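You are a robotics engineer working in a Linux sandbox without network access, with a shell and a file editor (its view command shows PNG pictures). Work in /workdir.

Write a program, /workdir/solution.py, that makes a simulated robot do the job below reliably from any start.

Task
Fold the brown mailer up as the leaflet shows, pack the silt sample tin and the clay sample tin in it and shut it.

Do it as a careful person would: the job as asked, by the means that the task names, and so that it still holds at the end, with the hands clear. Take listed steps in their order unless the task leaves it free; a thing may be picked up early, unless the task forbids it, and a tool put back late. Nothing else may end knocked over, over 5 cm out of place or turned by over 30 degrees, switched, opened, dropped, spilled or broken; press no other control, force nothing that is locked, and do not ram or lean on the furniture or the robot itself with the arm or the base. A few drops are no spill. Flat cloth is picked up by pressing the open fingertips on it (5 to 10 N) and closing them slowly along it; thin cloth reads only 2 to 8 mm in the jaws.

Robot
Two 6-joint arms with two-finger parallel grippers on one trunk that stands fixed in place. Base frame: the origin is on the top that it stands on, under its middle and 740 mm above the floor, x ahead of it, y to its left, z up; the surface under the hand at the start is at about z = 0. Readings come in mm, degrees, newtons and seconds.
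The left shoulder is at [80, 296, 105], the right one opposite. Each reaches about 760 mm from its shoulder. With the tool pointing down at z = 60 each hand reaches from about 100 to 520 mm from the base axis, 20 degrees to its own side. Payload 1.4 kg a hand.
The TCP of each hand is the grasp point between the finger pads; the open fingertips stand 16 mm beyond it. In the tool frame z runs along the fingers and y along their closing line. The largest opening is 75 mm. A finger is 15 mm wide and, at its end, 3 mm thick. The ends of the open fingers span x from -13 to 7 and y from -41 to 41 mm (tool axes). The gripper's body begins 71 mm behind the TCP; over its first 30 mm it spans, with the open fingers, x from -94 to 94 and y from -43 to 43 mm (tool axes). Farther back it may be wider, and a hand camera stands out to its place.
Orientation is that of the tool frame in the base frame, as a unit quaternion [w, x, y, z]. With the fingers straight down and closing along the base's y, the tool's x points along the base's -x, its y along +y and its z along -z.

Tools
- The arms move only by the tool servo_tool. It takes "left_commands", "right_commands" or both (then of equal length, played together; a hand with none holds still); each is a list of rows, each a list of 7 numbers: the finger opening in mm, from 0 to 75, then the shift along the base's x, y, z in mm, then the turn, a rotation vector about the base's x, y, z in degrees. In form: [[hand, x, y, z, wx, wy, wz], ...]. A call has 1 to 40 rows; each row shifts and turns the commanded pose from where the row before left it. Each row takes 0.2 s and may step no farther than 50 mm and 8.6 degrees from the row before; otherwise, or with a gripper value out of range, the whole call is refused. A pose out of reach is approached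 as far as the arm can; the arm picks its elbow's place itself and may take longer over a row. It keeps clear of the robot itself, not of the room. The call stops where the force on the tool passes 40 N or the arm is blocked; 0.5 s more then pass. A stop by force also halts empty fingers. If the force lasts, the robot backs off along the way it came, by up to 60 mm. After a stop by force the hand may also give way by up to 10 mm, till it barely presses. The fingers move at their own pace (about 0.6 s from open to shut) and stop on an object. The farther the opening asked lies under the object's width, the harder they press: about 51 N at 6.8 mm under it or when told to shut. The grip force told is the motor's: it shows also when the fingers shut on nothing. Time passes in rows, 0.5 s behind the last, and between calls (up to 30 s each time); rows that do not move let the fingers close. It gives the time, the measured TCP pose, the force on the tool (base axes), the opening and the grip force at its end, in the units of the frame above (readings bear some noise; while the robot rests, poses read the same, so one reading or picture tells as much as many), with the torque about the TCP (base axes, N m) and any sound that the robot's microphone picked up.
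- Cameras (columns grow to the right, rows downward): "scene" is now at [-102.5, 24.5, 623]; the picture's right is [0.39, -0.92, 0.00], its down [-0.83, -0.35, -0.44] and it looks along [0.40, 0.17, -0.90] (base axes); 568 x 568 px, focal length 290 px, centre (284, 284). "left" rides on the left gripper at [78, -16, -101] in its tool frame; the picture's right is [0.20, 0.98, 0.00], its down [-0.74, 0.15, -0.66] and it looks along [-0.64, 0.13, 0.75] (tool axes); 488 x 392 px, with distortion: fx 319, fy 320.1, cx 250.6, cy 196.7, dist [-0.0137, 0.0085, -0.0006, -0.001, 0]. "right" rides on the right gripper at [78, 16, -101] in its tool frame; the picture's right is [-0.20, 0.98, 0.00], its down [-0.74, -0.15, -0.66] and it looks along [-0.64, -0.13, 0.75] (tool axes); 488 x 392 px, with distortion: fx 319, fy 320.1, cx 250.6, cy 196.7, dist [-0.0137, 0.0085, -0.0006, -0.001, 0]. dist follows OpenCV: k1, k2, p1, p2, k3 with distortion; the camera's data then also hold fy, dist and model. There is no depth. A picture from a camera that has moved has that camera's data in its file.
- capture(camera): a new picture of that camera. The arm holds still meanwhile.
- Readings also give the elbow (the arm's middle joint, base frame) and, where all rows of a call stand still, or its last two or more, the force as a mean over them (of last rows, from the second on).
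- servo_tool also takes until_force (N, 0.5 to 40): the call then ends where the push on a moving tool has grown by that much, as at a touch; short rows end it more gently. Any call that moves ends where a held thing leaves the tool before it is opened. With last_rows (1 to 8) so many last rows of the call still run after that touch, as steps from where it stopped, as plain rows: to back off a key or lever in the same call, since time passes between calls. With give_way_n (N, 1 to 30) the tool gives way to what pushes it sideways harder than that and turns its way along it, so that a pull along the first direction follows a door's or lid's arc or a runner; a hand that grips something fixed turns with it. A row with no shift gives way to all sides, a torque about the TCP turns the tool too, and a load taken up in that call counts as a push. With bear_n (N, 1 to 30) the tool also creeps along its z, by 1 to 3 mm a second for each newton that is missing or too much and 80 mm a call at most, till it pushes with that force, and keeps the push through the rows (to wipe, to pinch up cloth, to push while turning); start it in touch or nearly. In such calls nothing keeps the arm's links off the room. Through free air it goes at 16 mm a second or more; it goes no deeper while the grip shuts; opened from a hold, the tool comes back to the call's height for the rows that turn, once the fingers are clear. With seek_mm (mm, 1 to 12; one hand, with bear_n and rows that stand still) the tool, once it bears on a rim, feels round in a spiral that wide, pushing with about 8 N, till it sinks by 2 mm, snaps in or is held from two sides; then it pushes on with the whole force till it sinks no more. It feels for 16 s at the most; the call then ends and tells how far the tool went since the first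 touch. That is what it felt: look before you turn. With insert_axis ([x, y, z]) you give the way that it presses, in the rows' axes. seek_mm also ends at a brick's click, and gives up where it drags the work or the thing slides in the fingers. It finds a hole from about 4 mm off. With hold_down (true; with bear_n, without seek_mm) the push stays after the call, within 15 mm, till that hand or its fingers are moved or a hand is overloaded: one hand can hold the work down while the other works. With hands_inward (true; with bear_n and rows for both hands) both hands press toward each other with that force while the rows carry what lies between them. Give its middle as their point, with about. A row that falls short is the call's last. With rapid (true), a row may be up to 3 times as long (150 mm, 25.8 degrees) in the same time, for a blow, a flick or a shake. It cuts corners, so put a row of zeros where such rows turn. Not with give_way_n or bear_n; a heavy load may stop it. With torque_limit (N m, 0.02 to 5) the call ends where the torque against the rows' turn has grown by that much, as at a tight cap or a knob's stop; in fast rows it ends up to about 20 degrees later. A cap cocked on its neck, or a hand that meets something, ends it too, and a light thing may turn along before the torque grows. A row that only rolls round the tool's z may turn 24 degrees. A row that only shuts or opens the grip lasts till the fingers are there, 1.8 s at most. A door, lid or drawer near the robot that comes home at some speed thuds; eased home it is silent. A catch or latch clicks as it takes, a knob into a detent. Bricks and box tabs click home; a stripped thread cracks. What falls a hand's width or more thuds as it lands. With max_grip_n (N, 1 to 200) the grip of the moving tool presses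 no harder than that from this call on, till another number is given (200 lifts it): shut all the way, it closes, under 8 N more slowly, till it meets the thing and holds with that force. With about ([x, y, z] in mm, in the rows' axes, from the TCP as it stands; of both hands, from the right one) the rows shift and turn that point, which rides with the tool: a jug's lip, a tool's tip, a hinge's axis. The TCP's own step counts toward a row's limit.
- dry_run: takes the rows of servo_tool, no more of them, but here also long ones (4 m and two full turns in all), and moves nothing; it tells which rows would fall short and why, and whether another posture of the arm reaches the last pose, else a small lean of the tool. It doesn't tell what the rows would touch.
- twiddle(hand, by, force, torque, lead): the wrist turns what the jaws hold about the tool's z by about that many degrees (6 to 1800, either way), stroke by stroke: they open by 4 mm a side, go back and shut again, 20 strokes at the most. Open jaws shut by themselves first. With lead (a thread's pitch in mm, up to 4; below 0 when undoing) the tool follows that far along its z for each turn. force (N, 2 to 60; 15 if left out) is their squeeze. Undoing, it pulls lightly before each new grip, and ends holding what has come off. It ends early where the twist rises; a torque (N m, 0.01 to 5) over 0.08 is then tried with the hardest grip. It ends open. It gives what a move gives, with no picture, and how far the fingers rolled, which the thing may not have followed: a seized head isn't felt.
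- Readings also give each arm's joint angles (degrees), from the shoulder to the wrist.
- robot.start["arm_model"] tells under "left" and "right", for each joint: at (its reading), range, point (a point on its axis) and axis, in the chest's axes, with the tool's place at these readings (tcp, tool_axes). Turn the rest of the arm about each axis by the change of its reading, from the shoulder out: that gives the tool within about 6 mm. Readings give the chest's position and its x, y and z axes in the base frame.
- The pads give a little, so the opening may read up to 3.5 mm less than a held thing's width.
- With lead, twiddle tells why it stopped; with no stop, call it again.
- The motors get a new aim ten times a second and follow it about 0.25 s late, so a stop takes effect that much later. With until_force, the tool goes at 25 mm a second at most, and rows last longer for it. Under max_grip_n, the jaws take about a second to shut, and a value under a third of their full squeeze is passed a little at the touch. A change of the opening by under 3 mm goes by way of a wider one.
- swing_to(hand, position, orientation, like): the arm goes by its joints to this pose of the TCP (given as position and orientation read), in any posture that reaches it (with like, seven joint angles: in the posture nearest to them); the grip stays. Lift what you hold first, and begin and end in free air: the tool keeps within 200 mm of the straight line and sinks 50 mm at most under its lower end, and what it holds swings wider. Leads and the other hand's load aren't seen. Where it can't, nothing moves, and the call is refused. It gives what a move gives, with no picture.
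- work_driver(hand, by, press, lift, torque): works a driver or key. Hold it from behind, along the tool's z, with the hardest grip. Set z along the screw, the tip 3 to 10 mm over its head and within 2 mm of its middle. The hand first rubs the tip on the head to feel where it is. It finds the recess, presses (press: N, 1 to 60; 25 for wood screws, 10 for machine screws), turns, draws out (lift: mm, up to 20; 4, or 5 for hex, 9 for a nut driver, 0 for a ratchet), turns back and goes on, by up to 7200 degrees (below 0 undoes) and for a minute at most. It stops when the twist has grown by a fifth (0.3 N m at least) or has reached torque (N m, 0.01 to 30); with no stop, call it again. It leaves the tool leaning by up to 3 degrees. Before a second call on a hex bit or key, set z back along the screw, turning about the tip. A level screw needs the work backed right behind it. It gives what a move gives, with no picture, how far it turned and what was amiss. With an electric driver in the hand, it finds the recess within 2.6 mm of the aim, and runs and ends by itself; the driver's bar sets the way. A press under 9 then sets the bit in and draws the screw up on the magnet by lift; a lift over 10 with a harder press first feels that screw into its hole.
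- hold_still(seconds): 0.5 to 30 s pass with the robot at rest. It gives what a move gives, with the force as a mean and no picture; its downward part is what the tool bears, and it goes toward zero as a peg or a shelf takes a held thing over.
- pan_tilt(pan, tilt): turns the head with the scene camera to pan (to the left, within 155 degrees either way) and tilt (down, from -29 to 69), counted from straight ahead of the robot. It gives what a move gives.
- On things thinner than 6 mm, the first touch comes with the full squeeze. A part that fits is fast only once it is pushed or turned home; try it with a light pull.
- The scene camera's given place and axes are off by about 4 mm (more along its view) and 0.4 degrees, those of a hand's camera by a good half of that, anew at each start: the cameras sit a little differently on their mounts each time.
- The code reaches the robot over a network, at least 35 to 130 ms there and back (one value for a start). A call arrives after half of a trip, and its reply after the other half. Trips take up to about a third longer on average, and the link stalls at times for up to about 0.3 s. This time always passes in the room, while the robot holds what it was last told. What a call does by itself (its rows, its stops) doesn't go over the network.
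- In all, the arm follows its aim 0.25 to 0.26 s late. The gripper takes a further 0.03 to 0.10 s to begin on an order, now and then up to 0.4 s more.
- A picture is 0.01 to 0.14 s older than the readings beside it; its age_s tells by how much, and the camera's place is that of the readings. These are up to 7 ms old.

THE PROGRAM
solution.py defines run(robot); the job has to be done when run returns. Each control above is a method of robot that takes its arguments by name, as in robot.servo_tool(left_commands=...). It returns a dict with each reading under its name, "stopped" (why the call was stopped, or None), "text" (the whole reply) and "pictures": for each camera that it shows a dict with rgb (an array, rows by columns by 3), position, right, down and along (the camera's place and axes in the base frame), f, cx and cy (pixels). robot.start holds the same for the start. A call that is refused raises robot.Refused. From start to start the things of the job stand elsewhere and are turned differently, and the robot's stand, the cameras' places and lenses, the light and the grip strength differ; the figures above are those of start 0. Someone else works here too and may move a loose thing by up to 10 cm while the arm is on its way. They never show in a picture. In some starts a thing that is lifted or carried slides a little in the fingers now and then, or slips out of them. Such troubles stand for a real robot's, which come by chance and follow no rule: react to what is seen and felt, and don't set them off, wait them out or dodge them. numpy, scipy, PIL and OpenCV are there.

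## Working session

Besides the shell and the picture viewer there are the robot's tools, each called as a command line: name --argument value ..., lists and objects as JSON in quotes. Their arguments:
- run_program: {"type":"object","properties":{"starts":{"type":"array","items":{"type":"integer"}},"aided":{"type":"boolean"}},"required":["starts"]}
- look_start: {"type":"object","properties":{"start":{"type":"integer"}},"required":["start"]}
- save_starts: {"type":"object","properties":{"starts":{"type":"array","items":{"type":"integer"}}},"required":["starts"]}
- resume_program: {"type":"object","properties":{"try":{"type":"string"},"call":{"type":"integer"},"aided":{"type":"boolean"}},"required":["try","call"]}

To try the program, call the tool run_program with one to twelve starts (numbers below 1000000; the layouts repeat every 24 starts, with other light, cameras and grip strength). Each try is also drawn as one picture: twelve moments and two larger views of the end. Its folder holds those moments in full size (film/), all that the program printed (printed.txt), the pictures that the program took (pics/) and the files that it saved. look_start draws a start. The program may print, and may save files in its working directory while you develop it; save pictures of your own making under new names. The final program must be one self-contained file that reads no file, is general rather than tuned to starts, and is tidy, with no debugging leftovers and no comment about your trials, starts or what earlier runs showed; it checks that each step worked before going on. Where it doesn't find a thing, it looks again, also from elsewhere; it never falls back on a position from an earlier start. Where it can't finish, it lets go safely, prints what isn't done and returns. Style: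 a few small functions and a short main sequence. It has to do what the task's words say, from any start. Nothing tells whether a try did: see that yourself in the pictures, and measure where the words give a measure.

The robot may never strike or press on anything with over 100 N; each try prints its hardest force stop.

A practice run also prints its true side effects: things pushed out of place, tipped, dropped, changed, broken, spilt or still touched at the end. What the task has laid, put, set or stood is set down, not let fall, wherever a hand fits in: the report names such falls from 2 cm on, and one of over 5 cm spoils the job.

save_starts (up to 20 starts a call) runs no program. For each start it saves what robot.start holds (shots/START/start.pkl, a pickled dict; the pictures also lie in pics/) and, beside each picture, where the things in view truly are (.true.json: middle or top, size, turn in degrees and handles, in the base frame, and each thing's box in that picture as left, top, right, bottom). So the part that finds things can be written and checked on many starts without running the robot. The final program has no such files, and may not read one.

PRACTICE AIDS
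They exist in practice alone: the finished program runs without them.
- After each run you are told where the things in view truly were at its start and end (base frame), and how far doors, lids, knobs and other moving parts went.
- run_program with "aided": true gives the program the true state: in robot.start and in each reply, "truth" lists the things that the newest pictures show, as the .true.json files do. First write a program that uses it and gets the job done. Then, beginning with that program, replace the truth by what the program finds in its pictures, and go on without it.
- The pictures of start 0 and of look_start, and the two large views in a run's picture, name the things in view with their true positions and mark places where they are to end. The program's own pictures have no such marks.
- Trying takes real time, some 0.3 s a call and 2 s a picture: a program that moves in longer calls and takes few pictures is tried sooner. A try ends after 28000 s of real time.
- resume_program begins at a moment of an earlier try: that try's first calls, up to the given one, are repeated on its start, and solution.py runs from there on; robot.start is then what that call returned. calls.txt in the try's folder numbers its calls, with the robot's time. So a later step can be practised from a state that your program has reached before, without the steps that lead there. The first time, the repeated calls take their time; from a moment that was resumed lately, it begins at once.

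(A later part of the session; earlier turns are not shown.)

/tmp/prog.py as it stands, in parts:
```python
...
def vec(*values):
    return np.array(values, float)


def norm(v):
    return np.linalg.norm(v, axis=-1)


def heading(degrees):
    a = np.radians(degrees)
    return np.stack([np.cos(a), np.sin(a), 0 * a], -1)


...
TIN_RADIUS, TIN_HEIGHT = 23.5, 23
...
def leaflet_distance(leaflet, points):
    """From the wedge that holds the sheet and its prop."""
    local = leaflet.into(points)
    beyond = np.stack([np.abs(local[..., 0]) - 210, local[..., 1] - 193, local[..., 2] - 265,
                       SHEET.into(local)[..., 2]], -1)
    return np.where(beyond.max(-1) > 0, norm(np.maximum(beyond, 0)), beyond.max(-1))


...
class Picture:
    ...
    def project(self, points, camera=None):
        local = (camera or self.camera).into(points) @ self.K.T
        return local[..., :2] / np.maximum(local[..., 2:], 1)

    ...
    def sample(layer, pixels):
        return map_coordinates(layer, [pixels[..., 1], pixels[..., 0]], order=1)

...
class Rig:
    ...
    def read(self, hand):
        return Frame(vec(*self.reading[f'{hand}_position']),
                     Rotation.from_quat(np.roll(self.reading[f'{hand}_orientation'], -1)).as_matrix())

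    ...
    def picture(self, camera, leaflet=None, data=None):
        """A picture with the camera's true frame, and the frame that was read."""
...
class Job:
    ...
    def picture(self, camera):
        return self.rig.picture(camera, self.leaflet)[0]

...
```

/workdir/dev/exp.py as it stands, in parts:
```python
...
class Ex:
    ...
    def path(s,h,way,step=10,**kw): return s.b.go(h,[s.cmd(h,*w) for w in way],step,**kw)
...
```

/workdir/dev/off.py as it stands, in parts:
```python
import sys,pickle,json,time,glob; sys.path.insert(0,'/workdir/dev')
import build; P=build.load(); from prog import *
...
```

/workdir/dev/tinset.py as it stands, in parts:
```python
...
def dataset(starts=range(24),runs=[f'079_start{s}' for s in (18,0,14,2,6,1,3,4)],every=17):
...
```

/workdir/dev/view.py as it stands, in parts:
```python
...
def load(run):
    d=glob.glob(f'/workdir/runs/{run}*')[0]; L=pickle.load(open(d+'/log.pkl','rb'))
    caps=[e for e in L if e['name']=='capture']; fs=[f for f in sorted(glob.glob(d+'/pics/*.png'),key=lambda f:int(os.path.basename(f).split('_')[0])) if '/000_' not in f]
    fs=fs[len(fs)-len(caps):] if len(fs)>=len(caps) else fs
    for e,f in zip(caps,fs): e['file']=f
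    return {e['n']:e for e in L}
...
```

View /tmp/m.png

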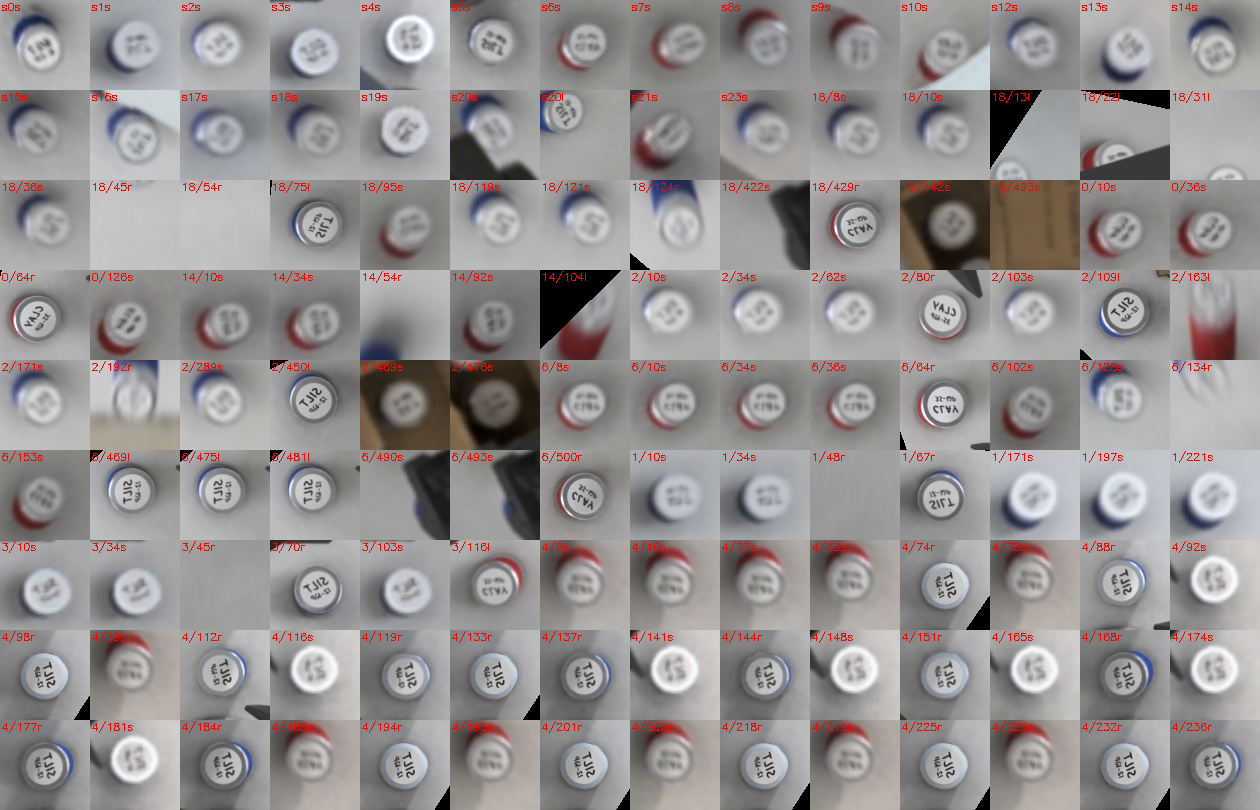

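```bash
cd /workdir/dev; cat > /tmp/ft.py <<'E'
def find_tins(picture, debug=None):
    """The feet of the tins in view. From above, a tin is a pale disc with dark lettering that stands out from its shade."""
    light = np.log(picture.rgb.min(2).clip(0) + .1)
    steps = np.arange(-700, 701, 3)
    tops = np.dstack([*np.meshgrid(steps + 100, steps), np.full((len(steps),) * 2, TIN_HEIGHT)])
    pixels, radius = picture.project(tops), np.hypot(*np.meshgrid(*[np.arange(-30, 31, 3)] * 2))
    label, round_it = (radius > 13) & (radius < 19), (radius > 23) & (radius < 29)
    flat, clear = picture.sample(light, pixels), picture.sample(picture.clear, pixels)
    likeness = cv2.matchTemplate(cv2.copyMakeBorder(flat, *[10] * 4, cv2.BORDER_REPLICATE),
                                 np.float32(label / label.sum() - round_it / round_it.sum()), cv2.TM_CCOEFF_NORMED)
    steep = picture.camera.p[2] - TIN_HEIGHT > .45 * norm(tops - picture.camera.p)
    likeness *= (cv2.blur(clear, (13, 13)) > .7) & steep
    peaks = (likeness == cv2.dilate(likeness, np.ones((15, 15)))) & (likeness > .2)
    shifts = np.array([(a, b, 0) for a in range(-6, 7) for b in range(-6, 7)])
    spokes = heading(np.arange(0, 360, 15))[:, None] * np.arange(30)[:, None]
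    feet = []
    for top in tops[peaks][np.argsort(-likeness[peaks])[:25]]:
        polar = picture.sample(light, picture.project(top + shifts[:, None, None] + spokes))
        drop = np.tanh((polar[..., 16:24] - polar[..., 19:27]) / .1).mean(1).max(1)
        top, polar = top + shifts[drop.argmax()], polar[drop.argmax()]
        white = polar[:, 14:20].max(1)
        rim, ink = np.percentile(white - polar[:, 20:29].min(1), 20), white.mean() - polar[:, :11].mean()
        debug.append((*top[:2], drop.max(), rim, ink, white.mean(), white.std(),polar[:, :11].std()))
    return feet
E
cat > /tmp/t.py <<'E'
import sys; sys.path.insert(0,'/workdir/dev')
from tinset import *
import time
exec(open('/tmp/ft.py').read())
R=[];miss=[]
for name,pic,tins,leaf in dataset():
    d=[]; t0=time.time(); find_tins(pic,d); dt=time.time()-t0
    for x in d:
        e=min([norm(np.subtract(x[:2],t[:2])) for t in tins]+[999]); R.append((name,e,*x,leaflet_distance(leaf,vec(*x[:2],0)) if leaf else 999))
    for t in tins:
        if top(pic,t)[1][25:65,25:65].mean()>.8 and pic.camera.p[2]-23>.5*norm(t-pic.camera.p) and not any(norm(np.subtract(x[:2],t[:2]))<25 for x in d): miss.append(name)
pickle.dump(R,open('/tmp/R.pkl','wb')); print(dt,len(R),miss)
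E
time python3 /tmp/t.py; cat > /tmp/u.py <<'E'
import pickle,numpy as np
np.set_printoptions(precision=2,suppress=True,linewidth=200)
R=pickle.load(open('/tmp/R.pkl','rb')); N=np.array([r[0] for r in R]); A=np.array([r[1:] for r in R]); T=A[:,0]<25
print('e x y drop rim ink white wstd istd leaf'); print(T.sum()); print(np.percentile(A[T],[0,2,10,50,90,98,100],axis=0))
F=~T&(A[:,3]>.3)&(A[:,4]>.03)&(A[:,5]>.02)&(A[:,6]>-.7)&(A[:,7]<.2)
for n,a in sorted(zip(N[F],A[F]),key=lambda x:-x[1][3])[:45]: print(n,a)
print('weak'); 
for n,a in sorted(zip(N[T],A[T]),key=lambda x:x[1][3])[:14]: print(n,a)
E
python3 /tmp/u.py
```

```text
0.13469982147216797 5907 ['s20l', 's22s', '18/19l', '18/22l', '18/422s', '18/493s', '18/493s', '3/54r']
e x y drop rim ink white wstd istd leaf
237
[[   0.      1.   -594.      0.44    0.      0.08   -0.54    0.      0.05   51.7 ]
 [   1.      3.72 -486.28    0.73    0.11    0.09   -0.18    0.01    0.05  114.22]
 [   1.41    7.   -396.      0.77    0.16    0.12   -0.05    0.01    0.06  121.3 ]
 [   5.39  126.   -101.      0.93    0.27    0.17    0.06    0.04    0.09  231.95]
 [   8.02  283.    481.      1.      0.46    0.27    0.26    0.08    0.31  427.39]
 [  12.84  336.    486.68    1.      0.92    0.31    0.33    0.1     0.37  624.06]
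 [  21.38  435.    560.      1.      1.1     0.36    0.33    0.11    0.4   999.  ]]
s20l [ 34.66 277.   513.     0.91   0.28   0.16   0.     0.12   0.16 264.82]
3/54r [ 43.29 150.   407.     0.85   0.21   0.14   0.06   0.02   0.12 286.84]
1/28l [  25.02  162.   -175.      0.84    0.3     0.14    0.05    0.07    0.09  415.79]
18/31l [  52.17  285.   -148.      0.82    0.24    0.06    0.14    0.11    0.08  120.88]
18/19l [  59.09  250.   -145.      0.8     0.25    0.06    0.13    0.12    0.11  152.24]
1/16l [  27.51  178.   -202.      0.76    0.12    0.16    0.19    0.06    0.07  445.32]
18/13l [  51.97  248.   -154.      0.75    0.18    0.06    0.06    0.09    0.07  153.46]
18/16l [  36.    274.   -163.      0.73    0.1     0.02    0.09    0.14    0.16  129.75]
18/57r [ 39.62 266.   244.     0.67   0.22   0.03   0.04   0.14   0.1  162.21]
1/203r [460.68 310.    53.     0.53   0.04   0.02  -0.5    0.01   0.01 427.58]
2/57r [ 367.02  356.   -149.      0.48    0.05    0.05   -0.03    0.1     0.06   53.05]
2/13l [224.41 221.   -75.     0.43   0.05   0.03  -0.68   0.01   0.02 167.34]
18/104l [403.69  76.   -19.     0.43   0.03   0.05  -0.57   0.06   0.03 315.01]
3/48r [207.89  49.    63.     0.42   0.03   0.02  -0.51   0.02   0.01 180.74]
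18/16l [282.03  87.    71.     0.42   0.05   0.04  -0.5    0.03   0.06 310.82]
2/13l [ 262.02  103.   -148.      0.42    0.05    0.03   -0.53    0.02    0.02  277.94]
2/151l [328.64 135.    82.     0.4    0.04   0.04  -0.41   0.08   0.02 254.62]
6/128s [448.66  55.    75.     0.4    0.03   0.11  -0.55   0.18   0.03 308.52]
6/19l [264.75 204.   209.     0.4    0.05   0.04  -0.55   0.03   0.02 177.63]
0/126s [364.86 128.   -53.     0.4    0.04   0.13  -0.57   0.18   0.02 275.63]
0/129r [353.99 154.   -58.     0.4    0.04   0.04  -0.64   0.04   0.04 253.41]
4/191r [165.22  35.    62.     0.39   0.03   0.05  -0.69   0.13   0.03 163.53]
3/22l [189.64 114.    43.     0.39   0.03   0.05  -0.57   0.03   0.06 237.74]
4/222r [166.21  35.    63.     0.39   0.03   0.05  -0.65   0.1    0.03 163.71]
0/115l [408.03 122.    78.     0.39   0.05   0.03  -0.59   0.02   0.02 262.63]
0/126s [379.54  68.   -59.     0.39   0.04   0.11  -0.61   0.19   0.04 329.36]
2/31l [195.42 215.   -44.     0.39   0.06   0.05  -0.6    0.03   0.07 170.26]
4/52r [278.99 222.    78.     0.38   0.03   0.03  -0.52   0.03   0.04 330.11]
0/100s [414.02 121.    72.     0.38   0.03   0.08  -0.55   0.16   0.03 264.35]
0/39r [279.33 160.   210.     0.37   0.03   0.03  -0.56   0.04   0.02 210.7 ]
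0/31l [327.83 232.   179.     0.36   0.05   0.02  -0.45   0.01   0.01 151.55]
0/34s [357.53  98.    89.     0.36   0.03   0.1   -0.56   0.17   0.02 282.25]
s7s [287.5  114.   188.     0.36   0.04   0.09  -0.61   0.17   0.08 282.08]
s20s [282.31 182.   130.     0.36   0.04   0.1   -0.59   0.14   0.02 207.54]
0/100s [418.5   63.    71.     0.36   0.04   0.11  -0.53   0.18   0.03 315.62]
0/126s [415.02 121.    71.     0.35   0.03   0.09  -0.55   0.15   0.02 264.49]
2/16l [ 281.01  170.   -200.      0.35    0.04    0.06   -0.55    0.08    0.02  222.41]
6/105l [433.29  72.    83.     0.35   0.04   0.02  -0.49   0.06   0.02 293.47]
6/51r [312.92 162.   173.     0.35   0.04   0.02  -0.65   0.03   0.01 214.55]
6/57r [243.03 144.    59.     0.35   0.03   0.05  -0.49   0.09   0.01 228.84]
3/42r [251.02  74.   108.     0.35   0.03   0.02  -0.54   0.03   0.02 205.13]
2/13l [ 268.8   260.   -102.      0.35    0.04    0.03   -0.61    0.02    0.02  134.76]
0/54r [333.26 162.   107.     0.35   0.04   0.02  -0.5    0.05   0.01 223.32]
2/42r [222.73 202.   -84.     0.35   0.03   0.03  -0.58   0.07   0.01 184.93]
2/157l [353.01 211.    48.     0.34   0.05   0.03  -0.47   0.02   0.02 179.  ]
weak
3/70r [  21.38   73.   -164.      0.44    0.      0.11    0.03    0.08    0.12  253.94]
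s9s [  2.   172.   471.     0.68   0.1    0.12  -0.07   0.04   0.06 298.14]
s15s [  9.85 225.   305.     0.69   0.11   0.16  -0.04   0.05   0.07 299.46]
s21s [   8.    400.   -582.      0.7     0.2     0.13   -0.1     0.09    0.1   344.78]
s18s [  3.16 274.   280.     0.73   0.12   0.09  -0.03   0.04   0.06 160.41]
s23s [  4.12 293.   361.     0.73   0.15   0.1    0.02   0.04   0.06 157.91]
18/34s [  3.16 274.   280.     0.74   0.15   0.09   0.03   0.05   0.06 160.41]
18/36s [  3.16 274.   280.     0.74   0.14   0.09   0.03   0.05   0.06 160.41]
18/10s [  3.16 274.   280.     0.74   0.14   0.09   0.03   0.05   0.06 160.41]
18/95s [  7.07 220.   399.     0.74   0.15   0.15   0.14   0.02   0.06 258.22]
18/121s [  7.07 220.   399.     0.74   0.15   0.15   0.14   0.02   0.06 258.22]
s6s [  8.25 280.   454.     0.74   0.12   0.21   0.02   0.06   0.11 118.83]
18/8s [  3.16 274.   280.     0.74   0.15   0.09   0.03   0.05   0.06 160.41]
s13s [   6.4    55.   -479.      0.74    0.11    0.14    0.14    0.02    0.08  219.71]
real	1m56.618s
user	1m54.217s
sys	0m0.871s
```

```bash
cd /workdir/dev; grep -h "  look" ../runs/079_*/trace.txt | awk '{print $3, $NF}' | sort -n | head -24; python3 - <<'E'
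import re
s=open('/tmp/ft.py').read()
s=s.replace("label, round_it = (radius > 13) & (radius < 19), (radius > 23) & (radius < 29)","text, label, shade = radius < 11, (radius > 13) & (radius < 19), (radius > 20) & (radius < 28)")
s=s.replace("np.float32(label / label.sum() - round_it / round_it.sum())","np.float32(label / label.sum() - .4 * text / text.sum() - .6 * shade / shade.sum())").replace(':25]',':12]')
open('/tmp/ft.py','w').write(s)
E
python3 /tmp/t.py; python3 /tmp/u.py | sed -n '1,22p;55,62p'
```

```text
0.76 approach<prise<raise_front<persist
0.77 approach<pin_down<raise_front<persist
0.77 approach<prise<raise_front<persist
0.78 approach<pin_down<raise_front<persist
0.79 learn_errors<persist
0.79 learn_errors<persist
0.80 approach<take_hold<fold_ears<persist
0.80 learn_errors<persist
0.80 learn_errors<persist
0.80 learn_errors<persist
0.80 learn_errors<persist
0.80 raise_front<persist
0.81 learn_errors<persist
0.81 learn_errors<persist
0.82 approach<take_hold<fold_ears<persist
0.82 approach<take_hold<fold_ears<persist
0.82 raise_front<persist
0.84 approach<play_stroke<fold_ears<persist
0.84 approach<play_stroke<fold_ears<persist
0.84 approach<take_hold<fold_ears<persist
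0.84 raise_front<persist
0.85 carry<fold_ears<persist
0.85 straighten<fold_ears<persist
0.86 approach<play_stroke<fold_ears<persist
0.04180645942687988 1431 ['s2s', 's4s', 's5s', 's6s', 's8s', 's13s', 's16s', 's19s', 's20l', 's21s', 's22s', '18/8s', '18/19l', '18/22l', '18/95s', '18/119s', '18/121s', '18/422s', '18/493s', '2/100r', '6/8s', '6/10s', '6/34s', '6/36s', '6/102s', '6/128s', '6/153s', '1/171s', '3/16l', '3/54r', '4/8s', '4/10s', '4/37s', '4/63s', '4/75s', '4/92s', '4/99s', '4/116s', '4/134s', '4/141s', '4/148s', '4/165s', '4/174s', '4/181s', '4/188s', '4/195s', '4/202s', '4/219s', '4/226s', '4/233s']
e x y drop rim ink white wstd istd leaf
190
[[   0.      1.   -532.      0.19    0.01    0.05   -0.77    0.      0.05   51.7 ]
 [   1.      3.   -479.88    0.74    0.12    0.08   -0.25    0.01    0.05  113.57]
 [   1.41    6.   -395.      0.82    0.19    0.12   -0.06    0.01    0.06  121.3 ]
 [   5.    132.5  -105.      0.96    0.29    0.19    0.07    0.04    0.09  173.63]
 [   8.06  280.    396.1     1.      0.48    0.27    0.32    0.08    0.32  427.88]
 [  12.8   334.44  461.2     1.      0.98    0.32    0.33    0.1     0.37  487.53]
 [  23.6   336.    560.      1.      1.1     0.36    0.33    0.11    0.4   999.  ]]
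s20l [ 34.66 277.   513.     0.91   0.28   0.16   0.     0.12   0.16 264.82]
1/203r [460.68 310.    53.     0.53   0.04   0.02  -0.5    0.01   0.01 427.58]
6/128s [448.66  55.    75.     0.4    0.03   0.11  -0.55   0.18   0.03 308.52]
0/126s [364.86 128.   -53.     0.4    0.04   0.13  -0.57   0.18   0.02 275.63]
0/126s [379.54  68.   -59.     0.39   0.04   0.11  -0.61   0.19   0.04 329.36]
0/100s [414.02 121.    72.     0.38   0.03   0.08  -0.55   0.16   0.03 264.35]
0/39r [279.33 160.   210.     0.37   0.03   0.03  -0.56   0.04   0.02 210.7 ]
0/34s [357.53  98.    89.     0.36   0.03   0.1   -0.56   0.17   0.02 282.25]
s7s [287.5  114.   188.     0.36   0.04   0.09  -0.61   0.17   0.08 282.08]
s20s [282.31 182.   130.     0.36   0.04   0.1   -0.59   0.14   0.02 207.54]
0/100s [418.5   63.    71.     0.36   0.04   0.11  -0.53   0.18   0.03 315.62]
0/126s [415.02 121.    71.     0.35   0.03   0.09  -0.55   0.15   0.02 264.49]
6/57r [243.03 144.    59.     0.35   0.03   0.05  -0.49   0.09   0.01 228.84]
```

```bash
cd /workdir/dev; cat > /tmp/ft.py <<'E'
def find_tins(picture, debug=None):
    """The feet of the tins in view. From above, a tin is a pale disc with dark lettering that stands out from its shade."""
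    tops = np.dstack([*np.mgrid[-300:651:2, -720:721:2], np.full((476, 721), TIN_HEIGHT)])
    light = picture.sample(np.log(picture.rgb.min(2).clip(0) + .1), picture.project(tops))

    def ring(radius):
        return np.array([np.roll(light, np.rint(radius / 2 * heading(a)[:2]).astype(int), (0, 1)) for a in range(0, 360, 20)])
    roundness = np.max([np.tanh((ring(radius) - ring(radius + 4)) / .12).mean(0) for radius in (16, 19, 22)], 0)
    roundness = cv2.blur(roundness, (2, 2), anchor=(0, 0))*0+cv2.GaussianBlur(roundness,(0,0),.6)
    ink = ring(17).mean(0) - cv2.blur(light, (9, 9))
    found = (roundness == cv2.dilate(roundness, np.ones((23, 23)))) & (roundness > .3)
    for top,a,b in zip(tops[found],roundness[found],ink[found]):
        if picture.sample(picture.clear,picture.project(top+15*heading(np.arange(0,360,45)))).mean()>.7 and picture.camera.p[2] - TIN_HEIGHT > .45 * norm(top - picture.camera.p):
            debug.append((*top[:2],a,.1,b,0,0,0))
E
python3 /tmp/t.py; python3 /tmp/u.py | sed -n '1,26p;55,66p'
```

```text
0.12371516227722168 4104 ['s20l', '18/19l', '18/22l', '18/493s', '18/493s', '3/16l', '3/54r']
e x y drop rim ink white wstd istd leaf
237
[[   0.      2.   -582.      0.38    0.1    -0.29    0.      0.      0.     52.77]
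 [   1.      4.   -486.56    0.62    0.1     0.01    0.      0.      0.    108.52]
 [   1.      6.   -396.      0.72    0.1     0.05    0.      0.      0.    121.28]
 [   5.39  148.   -102.      0.84    0.1     0.15    0.      0.      0.    220.72]
 [   8.49  284.8   480.      0.9     0.1     0.26    0.      0.      0.    427.73]
 [  12.21  332.    484.      1.      0.1     0.31    0.      0.      0.    622.73]
 [  23.26  586.    560.      1.      0.1     0.33    0.      0.      0.    999.  ]]
s20l [ 33.24 278.   514.     0.78   0.1    0.1    0.     0.     0.   265.33]
1/16l [  27.51  178.   -202.      0.68    0.1     0.15    0.      0.      0.    445.32]
14/13l [262.96 412.    40.     0.5    0.1    0.05   0.     0.     0.    40.44]
s11r [ 310.46  402.   -192.      0.5     0.1     0.06    0.      0.      0.     34.31]
4/124l [108.23  56.    -4.     0.49   0.1    0.09   0.     0.     0.   170.69]
s10s [595.25 646.   572.     0.47   0.1    0.08   0.     0.     0.   625.04]
s1r [ 476.35  650.   -288.      0.46    0.1     0.04    0.      0.      0.    836.26]
4/151r [ 93.94  52.   -18.     0.46   0.1    0.12   0.     0.     0.   164.81]
2/48r [ 349.69  388.   -206.      0.45    0.1     0.07    0.      0.      0.     29.03]
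14/8s [338.92  46.    36.     0.44   0.1    0.05   0.     0.     0.   363.67]
14/34s [338.92  46.    36.     0.43   0.1    0.05   0.     0.     0.   363.67]
14/36s [338.92  46.    36.     0.43   0.1    0.05   0.     0.     0.   363.67]
s17s [467.82 100.   560.     0.42   0.1    0.03   0.     0.     0.   599.86]
3/57r [ 104.39  -26.   -126.      0.42    0.1     0.11    0.      0.      0.    162.23]
14/10s [338.92  46.    36.     0.4    0.1    0.05   0.     0.     0.   363.67]
s14s [337.56  46.    34.     0.4    0.1    0.03   0.     0.     0.   363.95]
s17s [240.47  82.   -70.     0.4    0.1    0.06   0.     0.     0.   300.06]
weak
2/456s [  2.83 286.   168.     0.38   0.1   -0.2    0.     0.     0.   200.04]
6/490s [  5.1  292.   170.     0.39   0.1   -0.25   0.     0.     0.    98.49]
6/493s [  5.   290.   174.     0.4    0.1   -0.29   0.     0.     0.   100.33]
18/422s [  7.62 296.   172.     0.41   0.1   -0.24   0.     0.     0.   131.01]
s3s [ 10.05 154.   460.     0.55   0.1    0.13   0.     0.     0.   294.64]
s15s [  8.54 226.   306.     0.65   0.1    0.14   0.     0.     0.   299.71]
4/49r [  9.22   6.   -92.     0.65   0.1    0.33   0.     0.     0.   123.28]
18/25l [  23.26  284.   -178.      0.66    0.1     0.      0.      0.      0.    120.01]
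s6s [  6.32 280.   456.     0.68   0.1    0.15   0.     0.     0.   119.46]
s21s [   8.    400.   -582.      0.69    0.1     0.06    0.      0.      0.    344.78]
s22s [   5.    586.   -496.      0.69    0.1     0.07    0.      0.      0.    201.35]
```

```bash
cd /workdir/dev; cat > /tmp/ft.py <<'E'
def find_tins(picture, debug=None):
    """The feet of the tins in view. From above, a tin is a pale disc with dark lettering that stands out from its shade."""
    light = np.log(picture.rgb.min(2).clip(0) + .1)
    tops = np.dstack([*np.mgrid[-300:700:3, -750:750:3], np.full((334, 500), TIN_HEIGHT)])
    flat, radius = picture.sample(light, picture.project(tops)), np.hypot(*np.mgrid[-30:31:3, -30:31:3])
    text, label, rim, shade = (np.float32(ring) / np.float32(ring.sum()) for ring in (
        radius < 11, np.abs(radius - 16) < 3, np.abs(radius - 22) < 2, np.abs(radius - 26) < 3))
    likeness = np.pad(np.max([cv2.matchTemplate(flat, template, cv2.TM_CCOEFF_NORMED)
                              for template in (label - shade, 2 * label - text - rim)], 0), 10)
    peaks = (likeness == cv2.dilate(likeness, np.ones((13, 13)))) & (likeness > .2)
    shifts = np.array([(a, b, 0) for a in range(-6, 7) for b in range(-6, 7)])
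    spokes = heading(np.arange(0, 360, 15))[:, None] * np.arange(30)[:, None]
    for top in [top for top in tops[peaks][np.argsort(-likeness[peaks])] if shows(picture,top)][:30]:
        polar = picture.sample(light, picture.project(top + shifts[:, None, None] + spokes))
        drop = np.tanh((polar[..., 16:24] - polar[..., 19:27]) / .1).mean(1).max(1)
        top, polar = top + shifts[drop.argmax()], polar[drop.argmax()]
        white = polar[:, 14:20].max(1)
        rim, ink = np.percentile(white - polar[:, 20:29].min(1), 20), white.mean() - polar[:, :11].mean()
        debug.append((*top[:2], drop.max(), rim, ink, white.mean(), white.std(),polar[:, :11].std()))
def shows(picture,top):
    return picture.sample(picture.clear,picture.project(top+15*heading(np.arange(0,360,45)))).mean()>.7 and picture.camera.p[2] - TIN_HEIGHT > .45 * norm(top - picture.camera.p)
E
python3 /tmp/t.py; python3 /tmp/u.py | sed -n '1,26p;55,66p'
```

```text
0.08095216751098633 6132 ['s20l', 's22s', '18/19l', '18/22l', '18/422s', '18/493s', '18/493s', '3/16l', '3/54r']
e x y drop rim ink white wstd istd leaf
232
[[   0.      1.   -594.      0.69    0.03    0.08   -0.54    0.      0.05   51.7 ]
 [   1.      3.62 -486.38    0.74    0.12    0.09   -0.18    0.01    0.05  114.22]
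 [   1.41    7.   -396.      0.78    0.17    0.12   -0.05    0.01    0.06  121.3 ]
 [   5.39  127.5  -101.      0.93    0.27    0.17    0.06    0.04    0.09  231.95]
 [   7.81  283.    481.      1.      0.47    0.27    0.26    0.08    0.31  427.67]
 [  11.13  336.    485.      1.      0.93    0.31    0.33    0.1     0.37  624.06]
 [  21.1   435.    560.      1.      1.1     0.36    0.33    0.11    0.4   999.  ]]
s20l [ 34.66 277.   513.     0.91   0.28   0.16   0.     0.12   0.16 264.82]
3/54r [ 43.29 150.   407.     0.85   0.21   0.14   0.06   0.02   0.12 286.84]
18/31l [  52.17  285.   -148.      0.82    0.24    0.06    0.14    0.11    0.08  120.88]
18/19l [  60.01  250.   -144.      0.8     0.25    0.03    0.11    0.12    0.11  152.3 ]
1/16l [  27.51  178.   -202.      0.76    0.12    0.16    0.19    0.06    0.07  445.32]
1/28l [  25.08  162.   -174.      0.76    0.32    0.13    0.04    0.08    0.09  415.07]
18/13l [  51.97  248.   -154.      0.75    0.18    0.06    0.06    0.09    0.07  153.46]
18/57r [ 39.62 266.   244.     0.67   0.22   0.03   0.04   0.14   0.1  162.21]
1/203r [460.68 310.    53.     0.53   0.04   0.02  -0.5    0.01   0.01 427.58]
2/57r [ 367.02  356.   -149.      0.48    0.05    0.05   -0.03    0.1     0.06   53.05]
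3/48r [207.89  49.    63.     0.42   0.03   0.02  -0.51   0.02   0.01 180.74]
18/16l [282.03  87.    71.     0.42   0.05   0.04  -0.5    0.03   0.06 310.82]
2/151l [328.64 135.    82.     0.4    0.04   0.04  -0.41   0.08   0.02 254.62]
6/128s [448.66  55.    75.     0.4    0.03   0.11  -0.55   0.18   0.03 308.52]
6/19l [264.75 204.   209.     0.4    0.05   0.04  -0.55   0.03   0.02 177.63]
0/126s [364.86 128.   -53.     0.4    0.04   0.13  -0.57   0.18   0.02 275.63]
4/191r [165.22  35.    62.     0.39   0.03   0.05  -0.69   0.13   0.03 163.53]
weak
s15s [  9.85 225.   305.     0.69   0.11   0.16  -0.04   0.05   0.07 299.46]
s21s [   8.    400.   -582.      0.7     0.2     0.13   -0.1     0.09    0.1   344.78]
s18s [  3.16 274.   280.     0.73   0.12   0.09  -0.03   0.04   0.06 160.41]
s23s [  4.12 293.   361.     0.73   0.15   0.1    0.02   0.04   0.06 157.91]
18/34s [  3.16 274.   280.     0.74   0.15   0.09   0.03   0.05   0.06 160.41]
18/36s [  3.16 274.   280.     0.74   0.14   0.09   0.03   0.05   0.06 160.41]
18/10s [  3.16 274.   280.     0.74   0.14   0.09   0.03   0.05   0.06 160.41]
18/95s [  7.07 220.   399.     0.74   0.15   0.15   0.14   0.02   0.06 258.22]
18/121s [  7.07 220.   399.     0.74   0.15   0.15   0.14   0.02   0.06 258.22]
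s6s [  8.25 280.   454.     0.74   0.12   0.21   0.02   0.06   0.11 118.83]
18/8s [  3.16 274.   280.     0.74   0.15   0.09   0.03   0.05   0.06 160.41]
```

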